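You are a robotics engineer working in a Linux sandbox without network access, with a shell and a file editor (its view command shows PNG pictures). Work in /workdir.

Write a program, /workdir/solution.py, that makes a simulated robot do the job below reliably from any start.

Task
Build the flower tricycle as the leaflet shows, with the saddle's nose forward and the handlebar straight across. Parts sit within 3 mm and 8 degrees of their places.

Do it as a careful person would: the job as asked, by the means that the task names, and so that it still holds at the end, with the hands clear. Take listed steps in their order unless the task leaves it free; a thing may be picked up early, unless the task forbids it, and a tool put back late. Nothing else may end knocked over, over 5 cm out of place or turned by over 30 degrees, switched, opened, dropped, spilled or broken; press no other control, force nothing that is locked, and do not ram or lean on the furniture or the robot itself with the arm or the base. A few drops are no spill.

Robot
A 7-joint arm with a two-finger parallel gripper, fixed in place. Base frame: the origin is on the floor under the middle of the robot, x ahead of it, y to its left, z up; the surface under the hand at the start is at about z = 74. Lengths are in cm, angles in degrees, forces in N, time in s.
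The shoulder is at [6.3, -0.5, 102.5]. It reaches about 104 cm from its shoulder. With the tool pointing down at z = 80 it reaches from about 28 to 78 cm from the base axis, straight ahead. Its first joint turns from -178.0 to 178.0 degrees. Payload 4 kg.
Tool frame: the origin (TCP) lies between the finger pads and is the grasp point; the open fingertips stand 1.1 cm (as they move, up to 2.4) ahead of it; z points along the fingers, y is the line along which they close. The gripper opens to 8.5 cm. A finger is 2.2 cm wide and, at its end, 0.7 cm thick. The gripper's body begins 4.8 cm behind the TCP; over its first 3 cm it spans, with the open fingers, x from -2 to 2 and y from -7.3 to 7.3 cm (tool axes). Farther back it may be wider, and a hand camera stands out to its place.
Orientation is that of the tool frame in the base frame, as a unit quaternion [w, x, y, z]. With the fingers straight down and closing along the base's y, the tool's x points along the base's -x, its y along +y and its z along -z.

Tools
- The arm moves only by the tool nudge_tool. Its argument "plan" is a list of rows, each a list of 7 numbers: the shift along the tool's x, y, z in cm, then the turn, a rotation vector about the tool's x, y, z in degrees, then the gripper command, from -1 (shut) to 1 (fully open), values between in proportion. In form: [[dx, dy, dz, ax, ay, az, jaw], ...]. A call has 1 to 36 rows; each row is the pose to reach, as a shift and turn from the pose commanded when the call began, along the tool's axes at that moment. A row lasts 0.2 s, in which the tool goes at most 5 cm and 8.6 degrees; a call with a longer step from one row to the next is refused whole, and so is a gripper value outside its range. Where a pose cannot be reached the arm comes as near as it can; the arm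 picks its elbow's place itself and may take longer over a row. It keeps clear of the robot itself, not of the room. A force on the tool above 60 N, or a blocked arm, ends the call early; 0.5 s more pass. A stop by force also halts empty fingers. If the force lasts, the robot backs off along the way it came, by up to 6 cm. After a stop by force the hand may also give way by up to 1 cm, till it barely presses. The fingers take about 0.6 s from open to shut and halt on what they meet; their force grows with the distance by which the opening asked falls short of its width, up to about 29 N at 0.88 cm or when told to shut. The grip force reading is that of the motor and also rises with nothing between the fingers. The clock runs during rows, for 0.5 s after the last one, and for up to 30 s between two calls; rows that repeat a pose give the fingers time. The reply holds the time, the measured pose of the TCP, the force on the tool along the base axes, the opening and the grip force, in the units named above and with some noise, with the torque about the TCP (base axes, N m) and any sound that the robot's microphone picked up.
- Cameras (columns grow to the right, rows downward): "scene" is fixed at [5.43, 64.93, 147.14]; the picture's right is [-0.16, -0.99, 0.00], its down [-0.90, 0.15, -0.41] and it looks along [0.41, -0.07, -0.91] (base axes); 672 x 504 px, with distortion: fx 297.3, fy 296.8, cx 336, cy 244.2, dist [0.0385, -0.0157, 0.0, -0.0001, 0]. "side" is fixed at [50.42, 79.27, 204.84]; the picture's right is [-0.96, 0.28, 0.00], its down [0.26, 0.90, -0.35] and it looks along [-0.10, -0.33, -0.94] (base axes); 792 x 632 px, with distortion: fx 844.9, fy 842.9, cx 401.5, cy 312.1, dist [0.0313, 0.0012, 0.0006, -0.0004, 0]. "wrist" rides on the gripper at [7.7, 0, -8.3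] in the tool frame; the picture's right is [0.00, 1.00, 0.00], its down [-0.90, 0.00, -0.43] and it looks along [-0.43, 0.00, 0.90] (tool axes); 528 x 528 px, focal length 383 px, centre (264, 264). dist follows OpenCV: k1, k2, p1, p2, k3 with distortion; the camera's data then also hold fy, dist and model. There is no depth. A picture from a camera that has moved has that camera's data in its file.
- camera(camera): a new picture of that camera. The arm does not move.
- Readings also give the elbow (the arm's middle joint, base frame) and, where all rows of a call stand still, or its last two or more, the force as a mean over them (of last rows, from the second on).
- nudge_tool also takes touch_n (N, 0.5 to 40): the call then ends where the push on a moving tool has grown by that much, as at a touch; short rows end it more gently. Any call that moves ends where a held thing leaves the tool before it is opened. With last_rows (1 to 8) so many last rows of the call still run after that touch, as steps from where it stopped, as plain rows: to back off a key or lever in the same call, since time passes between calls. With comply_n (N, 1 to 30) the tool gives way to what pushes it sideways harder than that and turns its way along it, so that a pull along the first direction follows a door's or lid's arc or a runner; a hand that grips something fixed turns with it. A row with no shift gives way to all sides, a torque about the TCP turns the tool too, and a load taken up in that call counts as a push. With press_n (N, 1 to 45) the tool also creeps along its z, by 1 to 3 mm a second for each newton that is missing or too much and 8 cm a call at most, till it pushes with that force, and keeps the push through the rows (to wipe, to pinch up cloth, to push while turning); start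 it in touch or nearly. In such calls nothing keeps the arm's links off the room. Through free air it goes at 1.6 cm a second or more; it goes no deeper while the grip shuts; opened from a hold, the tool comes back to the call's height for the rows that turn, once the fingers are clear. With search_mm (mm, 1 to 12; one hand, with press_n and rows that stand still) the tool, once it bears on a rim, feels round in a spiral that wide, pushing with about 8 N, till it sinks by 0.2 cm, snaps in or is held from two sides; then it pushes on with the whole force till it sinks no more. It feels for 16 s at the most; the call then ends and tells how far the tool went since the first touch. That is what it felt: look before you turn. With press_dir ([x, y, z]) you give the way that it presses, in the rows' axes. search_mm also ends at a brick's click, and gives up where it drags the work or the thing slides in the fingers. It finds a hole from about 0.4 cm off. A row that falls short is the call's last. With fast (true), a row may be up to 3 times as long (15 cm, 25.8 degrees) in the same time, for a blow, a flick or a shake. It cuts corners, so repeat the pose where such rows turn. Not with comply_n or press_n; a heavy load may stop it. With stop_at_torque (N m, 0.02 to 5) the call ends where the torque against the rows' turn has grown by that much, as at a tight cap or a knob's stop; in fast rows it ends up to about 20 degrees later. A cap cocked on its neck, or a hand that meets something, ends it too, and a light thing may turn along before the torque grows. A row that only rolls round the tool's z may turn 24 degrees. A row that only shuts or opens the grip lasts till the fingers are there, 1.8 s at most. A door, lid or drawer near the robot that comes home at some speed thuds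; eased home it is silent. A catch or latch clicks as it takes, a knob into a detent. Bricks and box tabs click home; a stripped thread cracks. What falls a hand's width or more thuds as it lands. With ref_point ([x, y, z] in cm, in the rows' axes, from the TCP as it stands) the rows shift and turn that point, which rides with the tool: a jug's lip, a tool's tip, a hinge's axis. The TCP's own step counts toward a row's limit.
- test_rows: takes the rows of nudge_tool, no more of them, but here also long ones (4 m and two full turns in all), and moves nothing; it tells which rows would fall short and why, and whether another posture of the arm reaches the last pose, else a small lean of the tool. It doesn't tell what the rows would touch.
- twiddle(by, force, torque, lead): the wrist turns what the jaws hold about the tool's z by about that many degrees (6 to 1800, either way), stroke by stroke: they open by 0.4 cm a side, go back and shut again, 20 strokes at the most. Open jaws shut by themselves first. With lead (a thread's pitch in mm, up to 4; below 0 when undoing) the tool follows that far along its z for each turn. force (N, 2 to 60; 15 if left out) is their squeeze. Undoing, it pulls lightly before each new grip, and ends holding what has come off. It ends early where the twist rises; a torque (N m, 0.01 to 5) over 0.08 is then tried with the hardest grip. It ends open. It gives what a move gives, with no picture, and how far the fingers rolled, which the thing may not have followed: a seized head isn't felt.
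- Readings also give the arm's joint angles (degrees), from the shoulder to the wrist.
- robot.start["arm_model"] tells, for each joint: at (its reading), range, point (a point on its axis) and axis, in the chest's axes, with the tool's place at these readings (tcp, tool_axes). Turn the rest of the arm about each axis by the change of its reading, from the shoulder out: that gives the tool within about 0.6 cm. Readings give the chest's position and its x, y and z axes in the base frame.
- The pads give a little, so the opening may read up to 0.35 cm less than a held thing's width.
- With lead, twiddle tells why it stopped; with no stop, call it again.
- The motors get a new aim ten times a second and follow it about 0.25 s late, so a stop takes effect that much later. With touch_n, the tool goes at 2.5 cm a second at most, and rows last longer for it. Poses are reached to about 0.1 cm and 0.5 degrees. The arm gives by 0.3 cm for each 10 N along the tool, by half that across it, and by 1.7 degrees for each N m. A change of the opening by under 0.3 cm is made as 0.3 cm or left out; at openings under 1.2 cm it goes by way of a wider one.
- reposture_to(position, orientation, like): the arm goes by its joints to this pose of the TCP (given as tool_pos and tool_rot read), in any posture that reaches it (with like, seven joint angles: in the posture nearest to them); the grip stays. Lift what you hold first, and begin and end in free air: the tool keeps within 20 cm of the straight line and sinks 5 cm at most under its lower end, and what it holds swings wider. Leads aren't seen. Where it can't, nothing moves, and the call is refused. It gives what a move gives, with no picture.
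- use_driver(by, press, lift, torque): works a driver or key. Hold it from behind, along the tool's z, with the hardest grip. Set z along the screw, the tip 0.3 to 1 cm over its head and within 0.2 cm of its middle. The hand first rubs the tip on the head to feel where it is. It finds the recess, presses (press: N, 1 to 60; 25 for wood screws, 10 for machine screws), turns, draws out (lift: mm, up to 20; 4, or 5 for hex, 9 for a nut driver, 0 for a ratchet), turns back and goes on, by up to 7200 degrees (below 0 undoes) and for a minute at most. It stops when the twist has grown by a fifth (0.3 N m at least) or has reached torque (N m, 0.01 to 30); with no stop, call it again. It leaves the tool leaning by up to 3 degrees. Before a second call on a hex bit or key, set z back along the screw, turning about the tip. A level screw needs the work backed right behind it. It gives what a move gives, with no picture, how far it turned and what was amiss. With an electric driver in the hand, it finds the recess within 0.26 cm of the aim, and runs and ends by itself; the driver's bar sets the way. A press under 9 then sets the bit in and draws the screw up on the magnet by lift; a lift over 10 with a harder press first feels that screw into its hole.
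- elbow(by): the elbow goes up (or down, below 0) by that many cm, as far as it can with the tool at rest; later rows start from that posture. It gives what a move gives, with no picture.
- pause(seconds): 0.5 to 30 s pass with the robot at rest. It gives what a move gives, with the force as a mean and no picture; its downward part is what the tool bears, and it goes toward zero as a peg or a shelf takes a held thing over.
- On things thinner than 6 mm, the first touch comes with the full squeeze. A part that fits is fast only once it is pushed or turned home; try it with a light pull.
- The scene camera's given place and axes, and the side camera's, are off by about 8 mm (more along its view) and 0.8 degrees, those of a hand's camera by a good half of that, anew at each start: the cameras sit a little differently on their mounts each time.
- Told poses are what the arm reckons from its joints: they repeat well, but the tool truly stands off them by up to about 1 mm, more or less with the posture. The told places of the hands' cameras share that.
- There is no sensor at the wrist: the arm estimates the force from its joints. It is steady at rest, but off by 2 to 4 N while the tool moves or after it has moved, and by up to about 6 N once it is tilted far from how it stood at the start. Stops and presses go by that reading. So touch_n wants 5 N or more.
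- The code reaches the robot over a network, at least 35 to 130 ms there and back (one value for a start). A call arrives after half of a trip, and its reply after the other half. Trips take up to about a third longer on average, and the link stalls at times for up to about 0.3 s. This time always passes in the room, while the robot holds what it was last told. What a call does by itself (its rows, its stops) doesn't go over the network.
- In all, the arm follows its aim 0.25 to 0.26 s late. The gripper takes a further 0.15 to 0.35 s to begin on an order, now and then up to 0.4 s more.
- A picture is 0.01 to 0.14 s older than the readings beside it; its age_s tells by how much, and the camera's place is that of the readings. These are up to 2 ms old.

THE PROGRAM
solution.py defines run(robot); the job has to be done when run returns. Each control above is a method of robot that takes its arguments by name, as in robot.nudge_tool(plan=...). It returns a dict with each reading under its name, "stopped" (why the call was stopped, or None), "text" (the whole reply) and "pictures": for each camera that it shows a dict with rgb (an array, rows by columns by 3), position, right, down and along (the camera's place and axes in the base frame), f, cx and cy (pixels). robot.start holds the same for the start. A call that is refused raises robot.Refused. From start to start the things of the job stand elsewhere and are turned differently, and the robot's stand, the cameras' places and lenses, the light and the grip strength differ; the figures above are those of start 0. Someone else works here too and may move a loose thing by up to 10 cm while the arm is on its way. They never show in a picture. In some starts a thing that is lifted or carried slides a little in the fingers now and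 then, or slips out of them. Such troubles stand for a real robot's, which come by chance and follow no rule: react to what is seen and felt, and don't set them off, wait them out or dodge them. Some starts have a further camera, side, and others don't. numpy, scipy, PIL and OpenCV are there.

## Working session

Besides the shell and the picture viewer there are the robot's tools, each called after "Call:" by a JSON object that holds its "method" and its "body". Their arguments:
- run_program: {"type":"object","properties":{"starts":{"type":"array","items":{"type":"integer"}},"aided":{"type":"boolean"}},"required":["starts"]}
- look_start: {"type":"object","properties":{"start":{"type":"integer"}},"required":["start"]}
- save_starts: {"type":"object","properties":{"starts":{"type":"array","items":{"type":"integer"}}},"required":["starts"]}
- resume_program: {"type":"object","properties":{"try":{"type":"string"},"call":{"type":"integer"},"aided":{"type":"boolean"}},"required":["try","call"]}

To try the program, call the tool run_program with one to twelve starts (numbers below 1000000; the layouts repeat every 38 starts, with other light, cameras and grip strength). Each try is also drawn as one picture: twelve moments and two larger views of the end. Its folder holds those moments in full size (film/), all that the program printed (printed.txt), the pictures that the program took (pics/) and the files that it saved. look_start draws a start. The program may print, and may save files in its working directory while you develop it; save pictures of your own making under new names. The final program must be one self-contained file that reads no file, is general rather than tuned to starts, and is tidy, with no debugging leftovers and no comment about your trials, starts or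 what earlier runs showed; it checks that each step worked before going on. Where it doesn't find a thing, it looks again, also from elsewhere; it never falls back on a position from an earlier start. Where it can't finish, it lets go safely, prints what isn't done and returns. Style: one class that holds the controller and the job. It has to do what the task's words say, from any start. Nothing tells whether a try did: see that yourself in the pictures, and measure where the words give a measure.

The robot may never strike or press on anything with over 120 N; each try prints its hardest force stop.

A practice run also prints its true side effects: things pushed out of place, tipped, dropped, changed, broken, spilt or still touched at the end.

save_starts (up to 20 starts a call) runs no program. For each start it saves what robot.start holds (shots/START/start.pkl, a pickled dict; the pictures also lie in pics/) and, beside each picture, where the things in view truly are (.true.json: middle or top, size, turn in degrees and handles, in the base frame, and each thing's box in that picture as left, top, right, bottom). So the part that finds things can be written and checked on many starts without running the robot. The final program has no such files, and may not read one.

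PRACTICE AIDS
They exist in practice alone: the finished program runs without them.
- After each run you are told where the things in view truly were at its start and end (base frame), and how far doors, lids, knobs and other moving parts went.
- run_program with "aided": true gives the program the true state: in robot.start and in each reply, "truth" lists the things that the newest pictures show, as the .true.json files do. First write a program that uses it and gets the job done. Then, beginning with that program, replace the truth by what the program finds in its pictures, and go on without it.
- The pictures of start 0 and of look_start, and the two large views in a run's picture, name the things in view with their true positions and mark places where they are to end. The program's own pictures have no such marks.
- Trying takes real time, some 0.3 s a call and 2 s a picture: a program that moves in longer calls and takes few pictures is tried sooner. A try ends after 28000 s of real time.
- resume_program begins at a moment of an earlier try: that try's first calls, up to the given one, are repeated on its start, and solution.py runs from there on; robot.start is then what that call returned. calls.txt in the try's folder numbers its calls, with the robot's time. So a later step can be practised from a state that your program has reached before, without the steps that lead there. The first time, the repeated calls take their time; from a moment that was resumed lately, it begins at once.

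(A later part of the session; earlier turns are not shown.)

```bash
cd /workdir; sed -n 1,420p dev/job.py
```

```text
# ---------------------------------------------------------------- the job

OPEN, LET_GO = 8.5, 0.9  # the widest opening; how much the jaws open to let go
BITE, SOFT_BITE = 1.0, 0.6  # how far under a part's width the jaws are sent; paper and wicker bear less
DETOUR, AWKWARD = 2.0, 11.0  # costs: of taking a part anew; of a plan that calls for a look at other ways
SLACK = 0.11  # how much closer to things the hand may come once it is under way than it was planned to
SHOVE = 5.0  # how far a part that can't be gripped is pushed
HEADROOM = 19.0  # over the table: above the finished tricycle
STOCK = {'leaflet': 1, 'frame': 1, 'block': 1, 'holder': 1, 'handlebar': 1, 'wheel': 3, 'rack': 1, 'axle': 1, 'rest': 1,
         'rose': 2, 'pin': 2, 'saddle': 1}
# How far a thing may be from where it is expected: three shifts and three turns.
RESTING, TUMBLED = (1, 1, 0.05, 0.7, 0.7, 15), (1, 1, 1, 12, 12, 15)
GRIPPED, SLIPPED = (0.06, 0.1, 0.06, 3, 2.5, 3), (0.5, 0.1, 0.5, 3, 10, 3)


class Stuck(Exception):
    """A step can't be done in the way that it was tried."""


class TricycleBuilder:
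    """Moves the arm, keeps a model of what is on the table, and builds the tricycle."""

    def __init__(self, robot):
        picture = robot.start['pictures']['wrist']
        self.robot, self.arm, self.kit, self.steps = robot, arm_of(robot.start), make_kit(), make_steps()
        self.parking = make_slot('head tube', None, HEAD, Z, -Z, 2.0)
        self.slots = [*self.steps, self.parking]
        self.note(robot.start)
        self.opening = OPEN
        self.mount = pose(CAMERA_PLACE, self.tool[:3, :3].T @ camera_pose(picture)[:3, :3])
        self.camera_offsets, self.correction = [], np.eye(4)
        self.table, self.table_outline = 74.0, None
        self.table_tone = np.median(table_tones(picture['rgb']), 0)
        self.things, self.held, self.spurned = [], None, []
        self.stand = np.vstack([circle(60) * radius + Z * z for radius, z in STAND])

    # ------------------------------------------------------------ moving

    def note(self, reply, aim=None):
        """Takes over the readings. The hand scatters a little about the pose commanded, which rows count from."""
        self.tool, self.joints = tool_of(reply), np.array(reply['joint angles'])
        self.width, self.squeeze = reply['width'], reply['grasp_force']
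        arrived = aim is not None and not reply['stopped'] and (np.array(gap(aim, self.tool)) < (0.35, 1.5)).all()
        self.aim = between(aim, self.tool, 0.2) if arrived else self.tool
        return reply['stopped']

    def move(self, *stops, pace=3.5, settle=1, **options):
        """Goes through the poses on straight lines, at pace cm a row; tells why it was stopped, if it was."""
        path, last = [], self.aim
        for stop in stops:
            distance, swing = gap(last, stop)
            count = max(1, math.ceil(distance / pace), math.ceil(swing / 7))
            path += [between(last, stop, k / count) for k in range(1, count + 1)]
            last = stop
        path += [last] * settle
        for first in range(0, len(path), 36):
            steps = [inverse(self.aim) @ T for T in path[first:first + 36]]
            rows = [[*map(float, (*step[:3, 3], *turn_of(step))), 2 * self.opening / OPEN - 1] for step in steps]
            stopped = self.note(self.robot.nudge_tool(plan=rows, **options), None if 'press_n' in options else self.aim @ steps[-1])
            if stopped:
                return stopped
        return None

    def glide(self, *stops, pace=3.5):
        """A move through free air, which has to arrive."""
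        stopped = self.move(*stops, pace=pace)
        self.check_held()
        distance, swing = gap(self.tool, stops[-1])
        if distance > 0.6 or swing > 3:
            raise Stuck(f'the hand did not get where it was sent ({stopped})')

    def set_jaws(self, opening):
        self.opening = min(max(opening, 0), OPEN)
        self.move(self.aim, settle=2)

    def check_held(self):
        if self.held and self.width < self.opening + 0.2:
            part, self.held = self.held, None
            part.pose, part.lost, part.doubtful = self.tool @ part.grip, True, True
            raise Stuck(f'the {part.kind} left the fingers')

    def load_at(self, tool):
        """Points of what the hand holds."""
        return apply(tool @ self.held.grip, self.held.body.cloud[::3]) if self.held else np.zeros((0, 3))

    def raised(self, tool, hanging=0.0):
        """The pose, lifted till the hand and its load pass over everything but the leaflet."""
        lowest = min(height_of(tool, OPEN - SPARE), height_of(tool, 0.0) - hanging, self.load_at(tool)[:, 2].min(initial=np.inf))
        return self.in_reach(shifted(tool, Z * max(0, self.table + HEADROOM - lowest)))

    def in_reach(self, tool, spare=1.5):
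        """The pose, moved on its level as far as the arm needs to hold it."""
        wrist = tool[:3, 3] - self.arm.hand * tool[:3, 2] - self.arm.shoulder
        near, far = np.sqrt(np.maximum(np.square([29, self.arm.upper + self.arm.fore - spare]) - wrist[2] ** 2, 0))
        out = math.hypot(*wrist[:2])
        return shifted(tool, unit(wrist * [1, 1, 0]) * np.clip(np.clip(out, near, far) - out, -7, 7))

    def obstacles(self, *spared):
        clouds = [apply(t.pose, t.body.cloud) for t in self.things
                  if not (t.lost or t is self.held or any(t is other for other in spared))]
        return np.vstack([self.stand, *clouds])

    def is_clear(self, poses, margin, cloud):
        """Whether the hand and its load keep this far from the table and the cloud at each of the poses."""
        boxes, tree = hand_boxes(*[min(self.width, OPEN)] * 2), cKDTree(cloud)
        for T in poses:
            load = self.load_at(T)
            if (min(apply(T, corners_of(boxes))[:, 2].min(), load[:, 2].min(initial=np.inf)) < self.table + margin
                    or room_for(boxes, T, cloud).min() < margin
                    or tree.query(load, distance_upper_bound=margin + 0.2)[0].min(initial=np.inf) < np.inf):
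                return False
        return True

    def lines_clear(self, stops, margin):
        poses = [between(A, B, share) for A, B in zip(stops, stops[1:])
                 for share in np.linspace(0, 1, 2 + int(gap(A, B)[0] / 1.5))]
        return self.is_clear(poses, margin, self.obstacles())

    def swing_clear(self, first, last, cloud):
        """Whether the joints can turn evenly from one posture to the other."""
        shares = np.linspace(0, 1, 3 + int(np.abs(last - first).max() / 5))
        poses = [tool_at(self.arm, first + share * (last - first))[0] for share in shares]
        places = np.array([T[:3, 3] for T in poses])
        bulge = np.linalg.norm(places - places[0] - shares[:, None] * (places[-1] - places[0]), axis=1).max()
        sag = min(places[0, 2], places[-1, 2]) - places[:, 2].min()
        return bulge < 16 and sag < 3.5 and self.is_clear(poses[1:-1], 1.5, cloud)

    def swing_to(self, target, joints):
        x, y, z, w = Rotation.from_matrix(target[:3, :3]).as_quat().tolist()
        reply = self.robot.reposture_to(position=target[:3, 3].tolist(), orientation=[w, x, y, z], like=joints.tolist())
        stopped = self.note(reply, target)
        self.check_held()
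        if gap(self.tool, target)[0] > 1.5:
            raise Stuck(f'the arm stopped on its way ({stopped})')

    def rise(self):
        above = self.raised(self.aim)
        if above[2, 3] > self.tool[2, 3] + 0.5:
            self.move(above, settle=0)
            self.check_held()

    def travel(self, target, joints=None):
        """Takes the hand by the joints to a pose high over the table, by way of higher postures where needed."""
        if joints is None:
            posture = best_posture(self.arm, [target])
            if posture is None:
                raise Stuck('a pose is out of reach')
            joints = posture[1][0]
        self.rise()
        cloud = self.obstacles()
        for route in range(5):
            now = self.joints
            if gap(self.tool, target)[0] < 0.3 and np.abs(now - joints).max() < 5:
                return
            middle = (now + joints) / 2
            folded = [np.array([q[0], 15, q[2] / 2, 75, q[4] / 2, 75, q[6]]) for q in (now, middle, joints)]
            stops = [[], [middle], [middle - [0, 12, 0, 0, 0, 0, 0]], folded[1:2], folded][route]
            if route < 4 and not all(self.swing_clear(a, b, cloud) for a, b in zip([now, *stops], [*stops, joints])):
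                continue
            try:
                for stop in stops:
                    self.swing_to(tool_at(self.arm, stop)[0], stop)
                self.swing_to(target, joints)
                return
            except self.robot.Refused:
                continue
        raise Stuck('the arm found no way to a pose')

    # ------------------------------------------------------------ looking

    def snapshot(self):
        picture = self.robot.camera(camera='wrist')['pictures']['wrist']
        if not self.things:
            self.camera_offsets.append(picture['position'] - apply(self.tool, CAMERA_PLACE))
        return picture, self.width

    def view_from(self, picture, width):
        view = view_of(picture, self.table_tone)
        view.told = shifted(view.camera, -np.mean(self.camera_offsets, 0))
        view.camera, view.tool = view.told @ self.correction, view.told @ inverse(self.mount)
        fingers = finger_shape(min(width, OPEN))
        view.blockers, view.free = [(fingers, view.tool)], cover(view, [(fingers, view.tool)])
        around = [(body, inverse(view.tool) @ T) for body, T in view.blockers + self.others(None)]
        view.in_hand = altered(view, camera=self.mount @ self.correction, blockers=around)
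        if self.held:
            view.blockers = view.blockers + [(self.held.body, view.tool @ self.held.grip)]
            view.free = cover(view, view.blockers)
        return view

    def look(self):
        view = self.view_from(*self.snapshot())
        self.tool = view.tool
        return view

    def look_at(self, point, distance, yaw=0, lean=8, slant=0):
        """Brings the camera over a point, looking outward by lean and toward the hand's side by slant."""
        outward = unit(point * [1, 1, 0])
        sight = unit(outward * math.tan(math.radians(lean)) - turn(Z * yaw) @ outward * math.tan(math.radians(slant)) - Z)
        camera = pose(point - distance * sight, axes_from(sight, turn(Z * (yaw - 90)) @ outward) @ turn(-6 * X))
        self.travel(self.raised(camera @ inverse(self.mount)))

    def sweep(self, radius, lean, shift=0):
        """Takes pictures from high up, turning to both sides till the table ends."""
        first, shots = bearing(self.tool[:3, 3]) + shift, []
        for sense in (1, -1):
            for k in range(int(sense < 0), 4):
                try:
                    self.look_at(heading(first + sense * 27 * k) * radius + Z * self.table, 56, lean=lean)
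                except Stuck:
                    break
                shots.append(self.snapshot())
                if len(table_tones(shots[-1][0]['rgb'][:, ::sense][:, :110])) < 400:
                    break
        return shots

    def measure_table(self, views):
        points = []
        for view in views:
            mask = cv2.morphologyEx(np.uint8(view.colours['table'] > 200), cv2.MORPH_OPEN, np.ones((21, 21)))
            points += [on_level(view, pixel, self.table)[:2]
                       for contour in cv2.findContours(mask, cv2.RETR_EXTERNAL, cv2.CHAIN_APPROX_SIMPLE)[0]
                       if cv2.contourArea(contour) > 4000 for pixel in cv2.convexHull(contour)[:, 0]]
        self.table_outline = cv2.convexHull(np.float32(points))

    def inside_table(self, point):
        return cv2.pointPolygonTest(self.table_outline, (float(point[0]), float(point[1])), True)

    def others(self, thing):
        return [(t.body, t.pose) for t in self.things if not (t is thing or t is self.held or t.lost)]

    def all_of(self, kind):
        return [thing for thing in self.things if thing.kind == kind]

    @property
    def frame(self):
        return self.all_of('frame')[0]

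    def floors_at(self, point):
        """The heights of the level tops that a part near this point may lie on."""
        tops = [(t, height) for kind, height in (('block', BLOCK_TOP), ('frame', BOARD)) for t in self.all_of(kind)]
        return [self.table] + [self.table + height for t, height in tops
                               if (np.abs(apply(inverse(t.pose), point)[:2]) < t.body.corners[:, :2].max(0)).all()]

    def judge(self, body, T, views, spread, others, reaches=(4, 3, 2)):
        """Fits a pose to the views, and rates it by its edges and colours: from 0 to 1, and by how much it explains."""
        found = fit(body, T, views, spread, reaches, others)
        found.share, found.colour = likeness(body, found.pose, views[-1], others)
        found.quality = found.colour * found.agreement * min(1, 0.2 + 1.2 * found.share)
        found.weight = evidence(body, found.pose, views, np.zeros((1, 3)))[0] * (0.3 + found.agreement)
        return found

    def seeds_of(self, thing, view):
        """The pixels at which the view has about enough of the thing's key colours that no known thing accounts for."""
        body, seeds = thing.body, []
        lookalikes = [(altered(b, pieces=[p for p in b.pieces if p.colour != 'walnut']), T) for b, T in self.others(thing)
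                      if 'print' in b.keys or set(body.keys) & {p.colour for p in b.pieces}]
        for patch in patches_of(view, body.keys, view.free * cover(view, lookalikes), self.scale_of(view)):
            far = np.linalg.norm(on_level(view, patch.mean(0), self.table) - view.camera[:3, 3])
            size = len(patch) * (far / view.focal) ** 2 / body.key_area
            seeds += [pixel for count in range(1, STOCK[thing.kind] + 1) if 0.25 + 0.7 * (count - 1) < size / count < 5
                      for pixel in middles_of(patch, count)]
        return seeds

    def scale_of(self, view):
        return view.focal / (view.camera[2, 3] - self.table)

    def search(self, thing, view, more_views=(), fallen=False):
        """The poses in which the view shows something like this thing, best first; more views tell the height.

        A fallen part may lie in none of its usual rests."""
        body, others, found = thing.body, self.others(thing), []
        reach = int(np.clip(body.radius * self.scale_of(view) / 12, 3, 9))
        reaches = reach, (reach + 2) // 2, 2
        for pixel in self.seeds_of(thing, view):
            place = on_level(view, pixel, self.table + 1.5)
            if self.inside_table(place) < (-25 if thing.kind == 'leaflet' else -3):
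                continue
            views = [v for v in more_views if v is not view and inside(v, pixels_of(v, place), 0)][-2:] + [view]
            floors = self.floors_at(place) if body.is_part else [self.table]
            rivals = [(self.judge(body, T, views, RESTING, others, reaches), 1.08 if rest is body.rests[0] else 1)
                      for T, rest in match(body, floors, view, pixel, views, 6 if thing.kind == 'leaflet' else 2)]
            if fallen and len(views) > 1 and all(rival.quality < 0.6 for rival, _ in rivals):
                rivals += [(self.judge(body, T, views, TUMBLED, others, reaches), 0.9)
                           for T in match_tumbled(body, self.table, pixel, views)]
            found += [max(rivals, key=lambda r: r[0].weight * r[1])[0]] if rivals else []
        places = [apply(T, b.middle) for b, T in others if b is body]
        found = [f for f in found if f.quality > 0.22 and (not body.is_part or self.inside_table(f.pose[:3, 3]) > 0.5)
                 and all(np.linalg.norm(apply(f.pose, body.middle) - p) > 0.6 * body.radius for p in places)]
        return sorted(found, key=lambda f: -f.quality)

    def set_pose(self, thing, T):
        """Notes where a thing is; what is mounted on it goes along."""
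        for slot in self.slots if thing.kind == 'frame' else ():
            if slot.part and slot.part is not self.held:
                slot.part.pose = T @ inverse(thing.pose) @ slot.part.pose
        thing.pose, thing.lost = T, False

    def find_lost(self, views, kinds=STOCK, fallen=False):
        """Looks in the views for each thing whose place isn't known."""
        for kind in kinds:
            lost = [thing for thing in self.all_of(kind) if thing.lost]
            found = [f for view in views if lost for f in self.search(lost[0], view, views, fallen and lost[0].body.is_part)]
            found.sort(key=lambda f: -f.quality)
            for thing in lost:
                if found:
                    self.set_pose(thing, found[0].pose)
                    place = apply(thing.pose, thing.body.middle)
                    found = [f for f in found
                             if np.linalg.norm(apply(f.pose, thing.body.middle) - place) > 0.8 * thing.body.radius]

    def slot_of(self, thing):
        return next((slot for slot in self.slots if slot.part is thing), None)

    def keep_track(self, view, *spared):
        """Checks that the loose things in view are still in their places, and finds those that were moved."""
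        for thing in self.things:
            if thing.lost or thing is self.held or self.slot_of(thing) or any(thing is other for other in spared):
                continue
            others = self.others(thing)
            if likeness(thing.body, thing.pose, view, others)[0] < (0.25 if thing.kind == 'frame' else 0.6):
                continue
            here = self.judge(thing.body, thing.pose, [view], RESTING, others)
            if here.colour * here.agreement < 0.4:
                found = self.search(thing, view)
                if found and found[0].quality > here.quality + 0.1:
                    self.set_pose(thing, nearest_alike(thing.body, found[0].pose, thing.pose))
                elif here.colour < 0.25:
                    thing.lost = True
        self.find_lost([view])

    def calibrate(self):
        """Measures how the camera truly sits, from the frame seen from three sides and from the fingers."""
        frame, sightings, strips = self.frame, [], []
        for yaw, opening in ((0, 6.0), (-70, 4.5), (70, 3.2), (-35, 4.5), (35, 4.5), (0, 4.5)):
            try:
                self.look_at(apply(frame.pose, frame.body.middle), 33, yaw, lean=-5)
            except Stuck:
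                continue
            self.set_jaws(opening)
            view = self.look()
            strips += find_strips(view.in_hand, opening)
            found = self.search(frame, view)
            if not found:
                continue
            seen = fit(frame.body, found[0].pose, [view], (2, 2, 2, 2, 2, 2), (8, 5, 3, 2, 2))
            if seen.agreement > 0.5:
                self.set_pose(frame, seen.pose)
                sightings.append((view, seen))
            if len(sightings) >= 3 and strips and self.solve_mount(frame, sightings[-3:], strips):
                return
        raise Stuck('the camera could not be checked on the frame')

    def solve_mount(self, frame, sightings, strips):
        """Finds the camera's correction and the frame's pose, and so the table's height, that explain all views."""
        def unpack(x):
            return pose(x[:3], x[3:6]), pose(x[6:9], Z * x[9])

        def misfits(x):
            correction, T = unpack(x)
            rows = [x[:6] / 0.7, [(x[8] - self.table) / 0.3]]
            rows += [(apply(self.mount @ correction, seen) - known) / 0.04 for seen, known in strips]
            for view, seen in sightings:
                off = difference(frame.body, view.camera @ inverse(view.told @ correction) @ T, seen.pose)
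                rows.append(np.linalg.solve(np.linalg.cholesky(seen.covariance + np.eye(6) * 0.025 ** 2), off))
            return np.concatenate(rows)

        solved = least_squares(misfits, [0] * 6 + [*frame.pose[:3, 3], bearing(frame.pose[:3, 0])])
        if solved.cost > 25:
            return False
        self.correction, frame.pose = unpack(solved.x)
        self.table = frame.pose[2, 3]
        return True

    def survey(self):
        """Finds the table and everything on it, and checks the camera."""
        shots = self.sweep(66, 16)
        self.table_tone = np.median(np.concatenate([table_tones(picture['rgb']) for picture, _ in shots]), 0)
        self.things = [SimpleNamespace(kind=kind, body=self.kit[kind], pose=None, lost=True, doubtful=False)
                       for kind, count in STOCK.items() for _ in range(count)]
        views = [self.view_from(*shot) for shot in shots]
        self.measure_table(views)
        self.find_lost(views, ['leaflet', 'frame'])
        self.recover(['leaflet', 'frame'])
        self.calibrate()
        self.all_of('leaflet')[0].lost = True
        self.find_lost([self.view_from(*shot) for shot in shots])
        self.recover()

    def recover(self, kinds=STOCK):
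        """Looks again for what is missing: where it was last, then all over the table from other places."""
        def missing():
            return [thing for thing in self.things if thing.lost and thing.kind in kinds]
        if missing() and not self.held:
            self.set_jaws(OPEN)
        for thing in missing():
            if thing.lost and thing.pose is not None:
                place = thing.pose[:3, 3] * [1, 1, 0]
                self.look_at(place + Z * self.table, 45, lean=max(8, np.linalg.norm(place) - 58))
                self.keep_track(self.look())
            if thing.lost and thing.doubtful:
                self.examine(thing)
        for radius, lean, shift, fallen in ((76, 22, 13, False), (50, 8, -7, True), (66, 16, 0, True)):
            if missing():
                self.find_lost([self.view_from(*shot) for shot in self.sweep(radius, lean, shift)], kinds, fallen)

    def settled(self, body, T):
        """The pose in the nearest rest, if it is about one."""
        for rest in body.rests:
            for floor in self.floors_at(T[:3, 3]):
                up = T[:3, :3] @ rest.up
                if body.round and abs(rest.up[2]) < 0.99:
                    up = T[:3, :3] @ [*np.hypot(*rest.up[:2]) * unit(T[2, :2]), rest.up[2]]
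                level = turned(body, T, unit(np.cross(up, Z)) * angle(up, Z))
                drop = level[2, 3] - floor - rest.pose[2, 3]
                if angle(up, Z) < 6 and abs(drop) < 0.3:
                    return shifted(level, -drop * Z)
        return None
```

```bash
cd /workdir; sed -n 420,983p dev/job.py | head -c 29000
```

```text
    def locate(self, thing, views, focus=None):
        """Measures a loose thing in the newest view, helped by the older ones that agree with it."""
        body, others = thing.body, self.others(thing)
        start = self.settled(body, thing.pose)
        found = self.judge(body, thing.pose if start is None else start, views[-1:], RESTING, others, (8, 5, 3, 2, 2))
        if found.share < 0.03:
            return
        if body.is_part or found.colour * found.agreement < 0.4:
            rivals = [f for f in self.search(thing, views[-1], views) if gap(f.pose, thing.pose)[0] < 14]
            rival = max(rivals, key=lambda f: f.quality - gap(f.pose, thing.pose)[0] / 50, default=found)
            found = rival if rival.quality > found.quality + 0.03 else found
        if found.colour * found.agreement < 0.2:
            thing.lost = True
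            raise Stuck(f'the {thing.kind} is not where it was')
        start = self.settled(body, found.pose)
        fits = [fit(body, found.pose, views[k:], RESTING, (4, 3, 2, 2), others, focus, start) for k in range(len(views))]
        if body.is_part and len(views) > 1:
            free = fit(body, found.pose, views, TUMBLED, (6, 4, 3, 2, 2), others)
            if free.agreement > 1.35 * fits[0].agreement and self.settled(body, free.pose) is None:
                fits[0] = free
        self.set_pose(thing, nearest_alike(body, best_agreeing(body, fits, views[-1], others).pose, thing.pose))

    def locate_mounted(self, slot, views):
        """Measures a part in its slot, in which it can slide and spin; tells whether any view shows it there."""
        part, others = slot.part, self.others(slot.part)
        way, axis = self.frame.pose[:3, :3] @ slot.way, part.pose[:3, 2]
        spread = np.diag(np.square([0.08] * 3 + [3] * 3))
        spread[:3, :3] += np.outer(way, way) * 0.5 ** 2
        spread[3:, 3:] += np.outer(axis, axis) * 8 ** 2
        seat = self.nearest_seat(slot, part.pose)
        expected = shifted(seat, way * min(0, (part.pose - seat)[:3, 3] @ way))
        fits = [fit(part.body, T, views, spread, (8, 5, 3, 2, 2), others, expected=expected) for T in (expected, part.pose)]
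        found = max(fits, key=lambda f: f.agreement)
        sights = [likeness(part.body, found.pose, view, others) for view in views]
        if found.agreement < 0.2 or not any(share > 0.1 and colour > 0.25 for share, colour in sights):
            return False
        part.pose = found.pose
        return True

    def inspect(self, slots, views=()):
        """Measures the frame and these slots' parts, looking from more sides while one of them isn't seen."""
        views, unseen = list(views), slots
        for yaw in [None] * bool(views) + [-60, 60, 0, 150]:
            if yaw is not None:
                try:
                    self.look_at(apply(self.frame.pose, np.mean([s.seat[:3, 3] for s in unseen], 0)), 30, yaw, lean=-5)
                except Stuck:
                    continue
                views.append(self.look())
            self.locate(self.frame, views)
            if len(slots) == 1 or len(views) > 1:
                unseen = [slot for slot in unseen if not self.locate_mounted(slot, views)]
            if not unseen:
                return
        for slot in unseen:
            print(f'The {slot.name} is not in its place')
            slot.part.lost, slot.part.doubtful, slot.part = True, True, None

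    def examine(self, part):
        """Looks closely and from three sides for a part that may lie any way, and at what lies round it."""
        views, place = [], apply(part.pose, part.body.middle) * [1, 1, 0] + Z * (self.table + 2)
        for yaw in (-80, 0, 80):
            with contextlib.suppress(Stuck):
                self.look_at(place, 30, yaw, lean=max(0, np.linalg.norm(place[:2]) - 60), slant=18)
                self.set_jaws(OPEN)
                views.append(self.look())
                self.keep_track(views[-1], part)
        part.lost = True
        self.find_lost(views, [part.kind], fallen=True)
        part.doubtful = part.lost

    def sits_right(self, slot):
        if not slot.part:
            return False
        seat, way = self.nearest_seat(slot, slot.part.pose), self.frame.pose[:3, :3] @ slot.way
        off, twist = (slot.part.pose - seat)[:3, 3], turn_of(inverse(seat) @ slot.part.pose)
        return (np.linalg.norm(np.cross(off, way)) < 0.27 and abs(off @ way) < (0.5 if slot.upright else 0.25)
                and np.linalg.norm(twist[:2]) < 10 and abs(twist[2]) < 5.5)

    def measure_grip(self, views):
        """Measures how the held part sits in the fingers; it may have slid or turned between the pads."""
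        part = self.held
        body, seen = part.body, [view.in_hand for view in views]
        if body.soft:
            body = squeezed(body, part.grip[1, :3], min(1, self.width / part.width))
        firm = fit(body, part.grip, seen[-1:], GRIPPED, (5, 3, 2, 2), expected=part.first_grip)
        starts = part.grip, climb(body, part.grip, seen[-1:], 0.35, 10, (Z, X))[1]
        loose = max([fit(body, T, seen[-1:], SLIPPED, (8, 5, 3, 2, 2), expected=part.grip) for T in starts],
                    key=lambda f: f.support * f.agreement)
        if loose.support > 1.15 * firm.support + 3 and loose.agreement > 1.1 * firm.agreement:
            part.first_grip, firm = loose.pose, loose
        part.grip = best_agreeing(body, [fit(body, firm.pose, seen[k:], GRIPPED, (3, 2, 2), expected=part.first_grip)
                                         for k in range(len(seen))], seen[-1]).pose

    # ------------------------------------------------------------ planning

    def lookout(self, tool, point, hanging=0.0):
        """The pose, raised, and turned about the closing axis till the camera has the point well in view."""
        for _ in range(2):
            _, down, along = apply(inverse(self.raised(tool, hanging) @ self.mount), point)
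            off = math.degrees(math.atan2(down, along))
            tool = tool @ pose(rotation=Y * (np.clip(off, -15, 12) - off))
        return self.raised(tool, hanging)

    def way_to_grasp(self, tool):
        """The poses on the way to a grasp: high up and to one side, close by, and there."""
        side = -4 if tool[:3, 1] @ tool[:3, 3] > 0 else 4
        return [self.lookout(tool @ pose((0, side, -4)), tool[:3, 3]), tool @ pose((0, 0, -5)), tool]

    def way_to_seat(self, tool, target):
        """The poses on the way to a seat: high up, close by, at its mouth, and home."""
        mouth = shifted(tool, -target.way * (target.stroke + 0.35))
        before = self.in_reach(shifted(mouth, 3 * Z - 2 * target.way), 0.7)
        return [self.lookout(before, tool[:3, 3] - 2 * Z, 4), before, mouth, tool]

    def crowding_at_grasp(self, body, T, grasp, width, cloud, slack=0.0):
        wide, tool = min(width + SPARE, OPEN), T @ grasp
        if (room_for(swept(hand_boxes(wide, wide), -5 * Z), grasp, body.cloud).min() < 0.2
                or room_for(hand_boxes(width + 0.3, wide), grasp, body.cloud).min() < 0.03):
            return np.inf
        high, near, _ = self.way_to_grasp(tool)
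        return crowding(cloud, [(swept(hand_boxes(width, wide), -5 * Z), tool),
                                *[(hand_boxes(width, width), shifted(tool, Z * lift)) for lift in (3, 8, 15)],
                                *[(hand_boxes(wide, OPEN), between(near, high, share)) for share in (0.5, 1)]], slack)

    def crowding_at_seat(self, tool, width, target, cloud, slack):
        cost = crowding(cloud, [(swept(hand_boxes(width, min(width + LET_GO, OPEN)), -5 * Z), tool)], slack)
        if cost == np.inf:
            return cost
        high, before, mouth, _ = self.way_to_seat(tool, target)
        places = [(tool + mouth) / 2, mouth, (mouth + before) / 2, *[between(before, high, k / 3) for k in range(4)]]
        mounted = [(s.part.body, s.part.pose) for s in self.steps if s.part and s is not target.slot]
        sight = SimpleNamespace(camera=mouth @ self.mount, blockers=mounted)
        unseen = not unblocked(sight, target.goals[:1, :3, 3] - 0.35 * target.way, [], 0)[0]
        return max(cost, crowding(cloud, [(hand_boxes(width, width), T) for T in places], slack)) + 2 * unseen

    def posture_cost(self, stops):
        posture = best_posture(self.arm, stops)
        spurned = sum(distance < 4 and swing < 25 for distance, swing in (gap(stops[-1], T) for T in self.spurned))
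        return np.inf if posture is None else posture[0] + 5 * spurned

    def plan(self, part, target, limit, lying=None):
        """The cheapest grasp and goal with which the part gets to the target, or None if all cost over the limit.

        With lying, the plan is for the part as it would be at that pose."""
        body, cloud, held = part.body, self.obstacles(part), part is self.held and lying is None
        T = levelled(body, part.pose if lying is None else lying)
        known, best = {}, None

        def once(memory, key, compute, *arguments):
            if key not in memory:
                memory[key] = compute(*arguments)
            return memory[key]

        def picking(grasp, width):
            yield once(known, key_of(grasp[:3, :3]), lambda: self.posture_cost(self.way_to_grasp(T @ grasp)))
            yield self.crowding_at_grasp(body, T, grasp, width, cloud)

        def placing(tool, width):
            yield once(target.known, (width, held, key_of(tool)), self.crowding_at_seat, tool, width, target, cloud, SLACK * held)
            yield once(target.known, key_of(tool[:3, :3]), lambda: self.posture_cost(self.way_to_seat(tool, target)))

        pinches = body.is_part and not target.slot
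        beside_wheel = target.slot and target.slot.kind == 'pin'
        for cost, grasp, width in [(0, inverse(part.grip), part.width)] if held else grasps_of(body, T, self.table, pinches):
            if cost > limit:
                break
            tools = target.goals @ grasp
            tilts = target.costs + tilt_cost(tools, width, self.table) * (4 if beside_wheel else 1)
            if target.slot and part.kind == 'rose':
                tilts += blindness(grasp, target.stroke)
            if not held:
                cost = add_up(cost, picking(grasp, width), limit - tilts.min())
            for k in tilts.argsort():
                total = add_up(cost + tilts[k], placing(tools[k], width), limit)
                if total < limit:
                    best = SimpleNamespace(cost=total, part=part, lying=T, grasp=grasp, width=width, target=target,
                                           goal=target.goals[k])
                    limit = total - 0.1
        return best

    def seat_of(self, slot):
        """The target for a slot's part, where the frame now is."""
        parks = slot is self.parking
        goals = self.frame.pose @ slot.seat @ np.array(SPINS if parks else self.kit[slot.kind].alike)
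        return SimpleNamespace(slot=slot, goals=goals, costs=DETOUR * parks, way=self.frame.pose[:3, :3] @ slot.way,
                               stroke=slot.stroke, known={})

    def nearest_seat(self, slot, T):
        """Of the poses in which a part sits right in the slot, the one turned least from T."""
        seat = self.frame.pose @ slot.seat
        if slot is self.parking:
            return pose(seat[:3, 3], axes_from(seat[:3, 2], T[:3, 0]))
        return nearest_alike(self.kit[slot.kind], seat, T)

    def routes_to(self, slot):
        """Where a slot's part may go: to its seat, or into the empty head tube, to be taken anew from above."""
        parks = slot.kind in ('pin', 'saddle') and not self.parking.part
        return [self.seat_of(goal) for goal in [self.parking] * parks + [slot]]

    def best_plan(self, parts, targets, limit, lying=None):
        best = None
        for target, part in itertools.product(targets, parts):
            best = self.plan(part, target, best.cost if best else limit, lying) or best
        return best

    def free_spot(self, part):
        """A place on the bare table, in easy reach, with room round it."""
        taken = cKDTree(self.obstacles(part)[:, :2])
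        spots = [heading(way) * radius + Z * self.table for radius in range(44, 69, 4) for way in range(-90, 180, 4)]
        return max(spots, key=lambda p: min(taken.query(p[:2])[0], 2 * self.inside_table(p) - 14, 12)
                   - 0.15 * abs(np.linalg.norm(p[:2]) - 54) - 0.02 * np.linalg.norm(p - self.tool[:3, 3]))

    def aside_of(self, part):
        """The target for putting a part down so that it can be taken better for its slot."""
        slot = next(step for step in self.steps if step.kind == part.kind and not step.part)
        spot, routes, body, goals, costs = self.free_spot(part), self.routes_to(slot), part.body, [], []
        for rest in body.rests:
            for yaw in range(0, 360, 60) if rest.handy else ():
                T = pose(spot, Z * (bearing(spot) + yaw)) @ rest.pose
                onward = self.best_plan([part], routes, AWKWARD, T)
                goals += [T @ same for same in body.alike]
                costs += [0.6 * onward.cost if onward else 2 * AWKWARD] * len(body.alike)
        return SimpleNamespace(slot=None, goals=np.array(goals), costs=DETOUR + np.array(costs), way=-Z, stroke=0.3, known={})

    def loose_parts(self, kind):
        return [part for part in self.all_of(kind) if not part.lost and not any(step.part is part for step in self.steps)]

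    def choose(self, slot):
        """The best plan for a slot's part: straight to its seat, or first to where it can be taken better; or None."""
        parts = self.loose_parts(slot.kind)
        parts = [part for part in parts if part is self.held or part is self.parking.part] or parts
        best = self.best_plan(parts, self.routes_to(slot), 25.0)
        if best is None or best.cost > AWKWARD:
            for part in parts:
                best = self.plan(part, self.aside_of(part), best.cost if best else 50.0) or best
        return best

    def plan_shove(self, part):
        """Where the shut fingers come down and where they end, to push a part out of a tight spot; or None."""
        own, cloud, boxes = apply(part.pose, part.body.cloud), self.obstacles(part), swept(hand_boxes(0, 0), -5 * Z)
        middle, floor, best = own.mean(0), max(own[:, 2].min(), self.table), (np.inf, None)
        around = cKDTree(cloud[cloud[:, 2] > floor + 0.3])
        for way, yaw, tilt, side in itertools.product(range(0, 360, 15), range(0, 360, 90), (0, -30, 30), (0, -0.7, 0.7)):
            push, tool = heading(way), pose(rotation=axes_from(-Z, heading(way + yaw)) @ turn(Y * tilt))
            place = middle + side * heading(way + 90) - fingertip(0) * tool[:3, 2]
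            tool = shifted(tool, [*place[:2], floor + 0.25 - height_of(tool, 0)])
            back = next(by for by in itertools.count(1, 0.25) if room_for(boxes, shifted(tool, -by * push), own).min() > 0.3)
            first, last = shifted(tool, -back * push), shifted(tool, (SHOVE - back) * push)
            cost = 3 * abs(side) + crowding(cloud, [(boxes, between(first, last, share)) for share in np.linspace(0, 1, 5)])
            end = middle + SHOVE * push
            if cost < np.inf and self.inside_table(end) > min(8, self.inside_table(middle)):
                room = 2 * min(around.query(own[::4] + SHOVE * push)[0].min(), 4) + min(around.query(end + 6 * Z)[0], 8)
                cost += self.posture_cost(self.way_to_grasp(first)) + 0.2 * abs(np.linalg.norm(end[:2]) - 54) - room
                best = (cost, (first, last)) if cost < best[0] else best
        return best[1]

    def nearer_places(self, frame):
        """If a seat lies at the end of the arm's reach, the free places nearer by to which the frame can slide."""
        mouths = np.array([apply(frame.pose, slot.seat[:3, 3] - slot.way * (slot.stroke + 0.35))
                           for slot in self.steps if slot.kind == 'wheel' and not slot.part] or [frame.pose[:3, 3]])
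        wrists = mouths + Z * (self.arm.hand + 3.3) - self.arm.shoulder
        farthest = max(wrists, key=np.linalg.norm)
        if np.linalg.norm(farthest) < self.arm.upper + self.arm.fore - 1.5:
            return None
        around = cKDTree(self.obstacles(frame, *[slot.part for slot in self.slots]))
        goals, costs = [], []
        for length, way in itertools.product((4.4, 3.0, 1.8), range(-45, 46, 15)):
            shift = -length * heading(bearing(farthest) + way)
            room = min(around.query(apply(frame.pose, frame.body.cloud) + shift * share)[0].min() for share in (0.5, 1))
            goals.append(shifted(frame.pose, shift))
            costs.append(2 * (4.4 + shift @ unit(farthest)) + 15 * max(0, 1 - room))
        return SimpleNamespace(slot=None, goals=np.array(goals), costs=np.array(costs), way=-Z, stroke=0, known={})

    # ------------------------------------------------------------ handling

    def come_to(self, stops):
        """Takes the hand to the first of the poses, in a posture in which it can go on to the others."""
        posture = best_posture(self.arm, stops)
        try:
            if posture is None:
                raise Stuck('a pose is out of reach')
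            self.travel(stops[0], posture[1][0])
        except Stuck:
            self.spurned.append(stops[-1])
            raise

    def close_in(self, plan):
        """Brings the open fingers round the part, picture by picture."""
        part, grasp, width, views = plan.part, plan.grasp, plan.width, []
        part.pose = plan.lying
        self.come_to(self.way_to_grasp(part.pose @ grasp))
        if self.width < OPEN - 0.5:
            self.set_jaws(OPEN)
        for near in (False, True):
            if near:
                self.opening = min(width + SPARE, OPEN)
                self.glide(self.way_to_grasp(part.pose @ grasp)[1])
            views.append(self.look())
            self.keep_track(views[-1], part)
            if not (self.slot_of(part) and self.locate_mounted(self.slot_of(part), views)):
                self.unmount(part)
                self.locate(part, views)
            distance, swing = gap(part.pose, plan.lying)
            if (distance > 3 or swing > 20 or height_of(part.pose @ grasp, width) < self.table
                    or self.crowding_at_grasp(part.body, part.pose, grasp, width, self.obstacles(part), SLACK) == np.inf):
                raise Stuck(f'the {part.kind} lies otherwise than planned for')
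        _, near, tool = self.way_to_grasp(part.pose @ grasp)
        if gap(self.tool, near)[0] > 0.3:
            self.glide(near)
        if self.move(tool, pace=0.5, touch_n=9) and gap(self.tool, tool)[0] > 0.3:
            self.spurned.append(tool)
            self.move(near)
            raise Stuck(f'the fingers met something on their way to the {part.kind}')

    def grip(self, plan):
        """Closes the fingers on the part where a last picture shows it."""
        part, grasp, width = plan.part, plan.grasp, plan.width
        self.close_in(plan)
        seen = self.judge(part.body, part.pose, [self.look()], (0.1, 0.1, 0.03, 1, 1, 2), self.others(part), (8, 5, 3, 2, 2))
        if seen.colour < 0.12:
            self.back_out(part, width)
            raise Stuck(f'the {part.kind} is no longer between the fingers')
        part.pose = seen.pose
        aside = (part.pose @ grasp - self.tool)[:3, 3] * [1, 1, 0]
        if np.linalg.norm(aside) > 0.25:
            self.move(shifted(self.aim, aside), pace=0.5)
        off = difference(part.body, inverse(self.tool) @ part.pose, inverse(grasp))
        self.set_jaws(width - (SOFT_BITE if part.body.soft else BITE))
        if part.body.soft and self.squeeze < 9:
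            self.set_jaws(self.opening - 0.3)
        if abs(self.width - width + 0.1) > 0.45:
            self.spurned.append(self.tool)
            self.back_out(part, width)
            raise Stuck(f'the fingers did not close on the {part.kind}')
        part.first_grip = part.grip = shifted(turned(part.body, inverse(grasp), off[4] * Y), off[:3] * [1, 0, 1])
        self.held, part.width = part, width

    def back_out(self, part, width):
        self.set_jaws(width + SPARE)
        self.move(self.aim @ pose((0, 0, -5)))
        part.lost = not self.slot_of(part)

    def unmount(self, part):
        if self.slot_of(part):
            self.slot_of(part).part = None

    def take(self, plan):
        plan.part.doubtful = not self.slot_of(plan.part)
        self.grip(plan)
        plan.part.doubtful = False
        self.unmount(plan.part)
        self.glide(shifted(self.aim, 3 * Z), pace=0.8)
        self.rise()

    def let_go(self):
        """Opens the fingers a little and draws them back."""
        part = self.held
        self.set_jaws(part.width + LET_GO)
        self.held = None
        self.set_pose(part, self.tool @ part.grip)
        self.move(self.aim @ pose((0, 0, -5)), pace=1.2)

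    def put_down(self, plan):
        part = self.held
        self.come_to(self.way_to_seat(plan.goal @ plan.grasp, plan.target))
        view = self.look()
        self.keep_track(view)
        self.measure_grip([view])
        _, before, mouth, tool = self.way_to_seat(plan.goal @ inverse(part.grip), plan.target)
        if not self.lines_clear([self.tool, before], 0.5):
            raise Stuck('the free place was taken')
        self.glide(before, mouth)
        self.move(tool, pace=0.2, touch_n=7)
        self.let_go()

    def sight(self, plan, views):
        """Takes a picture, and gives the way to the seat for the frame and the grip as they now are."""
        part, slot, planned = self.held, plan.target.slot, plan.goal @ plan.grasp
        views.append(self.look())
        self.locate(self.frame, views, apply(self.frame.pose, slot.seat[:3, 3]))
        self.measure_grip(views)
        home = self.nearest_seat(slot, planned @ part.grip) @ inverse(part.grip)
        distance, swing = gap(home, planned)
        if distance > 3 or swing > 20:
            raise Stuck('the frame or the grip is not as planned for')
        return self.way_to_seat(home, self.seat_of(slot))

    def insert(self, plan):
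        """Brings the held part to the mouth of its seat, picture by picture, and pushes it home."""
        part, slot, views = self.held, plan.target.slot, []
        self.come_to(self.way_to_seat(plan.goal @ plan.grasp, plan.target))
        for stop in (1, 2, 2):
            stops = self.sight(plan, views)
            if stop == 1:
                self.keep_track(views[-1], self.frame)
            if (height_of(stops[-1], part.width) < self.table or
                    self.crowding_at_seat(stops[-1], part.width, self.seat_of(slot), self.obstacles(), SLACK) == np.inf):
                raise Stuck('the hand has no room at the seat')
            self.glide(stops[stop], pace=2.0)
        self.push_home(plan, stops[-1])

    def feel_for(self, home, slot):
        """Touches down on a spiral of spots round the mouth of an upright seat, till the peg goes in."""
        spacing = 0.09 if slot.kind == 'pin' else 0.15
        for k in range(1, 13):
            self.check_held()
            if self.tool[2, 3] - home[2, 3] < slot.stroke - 0.7:
                return
            spot = shifted(home, heading(137.5 * k + 50 * slot.misses) * spacing * math.sqrt(k))
            above = shifted(spot, Z * (slot.stroke + 0.4))
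            self.move(shifted(self.aim, Z * (above - self.aim)[2, 3]), above, pace=0.5)
            self.move(shifted(spot, -0.25 * Z), pace=0.3, touch_n=7)

    def push_home(self, plan, home):
        """Pushes the held part in and lets go once a picture shows it home; else draws it out again.

        A level push can shove the frame along without being felt, so it is checked on the way."""
        part, slot = self.held, plan.target.slot
        way, slot.part, level = self.seat_of(slot).way, part, not slot.upright
        aside = turn(way * 137 * slot.misses) @ Z * 0.12 * (level and slot.misses > 1)

        def short():
            return float((home - self.tool)[:3, 3] @ way)

        try:
            for left, enough in [(slot.stroke - 1.7, 0)] * (level and short() > 3) + [(0, 0.2), (0, 0.45)]:
                self.move(shifted(home, way * ((0.05 if level else 0.25) - left) + aside * bool(left)), pace=0.3, touch_n=8)
                if slot.misses and not level and short() > slot.stroke - 0.4:
                    self.feel_for(home, slot)
                self.check_held()
                home = self.sight(plan, [])[-1]
                if short() > left + 0.6 or gap(shifted(self.tool, way * short()), home)[0] > 0.6:
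                    break
                if short() < enough:
                    self.let_go()
                    self.inspect([slot], [self.look()])
                    return
            slot.misses += 1
            raise Stuck(f'the {part.kind} did not go in')
        except Stuck:
            if self.held:
                slot.part = None
                self.move(shifted(self.aim, -way * max(slot.stroke + 0.8 - short(), 0.5)), pace=0.8)
            raise

    def reseat(self, slot):
        """Takes hold of a part that doesn't sit right in its slot, and pushes it home again."""
        part, target = slot.part, self.seat_of(slot)
        target.goals = self.nearest_seat(slot, levelled(part.body, part.pose))[None]
        plan = self.plan(part, target, 25.0)
        if plan is None:
            raise Stuck(f'there is no room to take the {part.kind} again')
        self.grip(plan)
        self.push_home(plan, self.sight(plan, [])[-1])

    def lower_and_let_go(self):
        lowest = min(height_of(self.aim, self.held.width), self.load_at(self.aim)[:, 2].min())
        self.move(shifted(self.aim, Z * (self.table + 0.1 - lowest)), pace=0.5, touch_n=7)
        self.let_go()

    def put_away(self):
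        """Frees the hand of a part for which there is no plan, on a bare spot of the table."""
        spot = self.free_spot(self.held)
        for yaw in (0, 60, -60):
            with contextlib.suppress(Stuck):
                self.travel(self.raised(pose(spot, axes_from(-Z, heading(bearing(spot) + yaw)))))
                self.lower_and_let_go()
            if not self.held:
                return
        raise Stuck('the hand found no place for what it holds')

    def shove(self, part):
        """Pushes a part that can't be gripped where it lies out into the open."""
        ends = self.plan_shove(part)
        if ends is None:
            raise Stuck(f'the {part.kind} lies out of reach')
        (first, last), (high, near, _) = ends, self.way_to_grasp(ends[0])
        self.come_to([high, near, first])
        self.spurned.append(first)
        self.set_jaws(0)
        self.glide(near)
        if not self.move(first, pace=0.5, touch_n=9) or gap(self.tool, first)[0] < 0.5:
            self.move(last, pace=0.4, touch_n=9)
        part.pose, part.doubtful = shifted(part.pose, (self.tool - first)[:3, 3] * [1, 1, 0]), True
        self.move(self.aim @ pose((0, 0, -5)))

    def draw_frame_closer(self):
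        target = self.nearer_places(self.frame)
        plan = target and self.plan(self.frame, target, 15.0)
        if plan:
            self.grip(plan)
            self.move(shifted(self.tool, (plan.goal - plan.lying)[:3, 3]), pace=0.4)
            self.let_go()

    # ------------------------------------------------------------ the steps

    def fetch(self, slot):
        """Takes up a part for the slot, and gives the plan for it; a part that can't be taken is pushed free."""
        for part in self.loose_parts(slot.kind):
            if part.doubtful:
                self.examine(part)
        self.draw_frame_closer()
        plan, parts = self.choose(slot), self.loose_parts(slot.kind)
        if plan:
            self.take(plan)
            return self.plan(self.held, plan.target, 50.0) or self.plan(self.held, self.aside_of(self.held), 50.0)
        if not parts:
            raise Stuck(f'no {slot.kind} was found')
        self.examine(parts[0])
        if not parts[0].lost and self.choose(slot) is None:
            self.shove(parts[0])
        return None

    def advance(self, slot):
        """Does the next thing that brings the slot's part nearer to its seat."""
        self.recover([slot.kind, 'frame'])
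        if slot.part:
            self.inspect([slot])
            if slot.part and not self.sits_right(slot):
                self.reseat(slot)
            return
        if self.held and self.held.kind != slot.kind:
            self.put_away()
        plan = self.choose(slot) if self.held else self.fetch(slot)
        if plan and plan.target.slot:
            self.insert(plan)
        elif plan:
            self.put_down(plan)
        elif self.held:
            self.put_away()

    def fill(self, slot):
        """Does one step of the leaflet; tells whether it worked."""
        for _ in range(16):
            if self.sits_right(slot):
                return True
            try:
                self.advan
```

```bash
cd /workdir; sed -n 420,983p dev/job.py | tail -c +29001
```

```text
ce(slot)
            except Stuck as trouble:
                print(f'{slot.name}: {trouble}')
        return self.sits_right(slot)

    def build(self):
        """Builds the tricycle, checks it, and says what isn't done."""
        try:
            self.survey()
            for _ in range(3):
                if not all(self.fill(slot) for slot in self.steps):
                    break
                self.inspect(self.steps)
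                if all(self.sits_right(slot) for slot in self.steps):
                    break
        except (Stuck, self.robot.Refused) as trouble:
            print(f'Stopped: {trouble}')
        if self.held:
            try:
                self.put_away()
            except Stuck:
                self.lower_and_let_go()
        self.rise()
        undone = [slot.name for slot in self.steps if not self.sits_right(slot)]
        print('Not done: ' + ', '.join(undone) if undone else 'The tricycle is built.')
```

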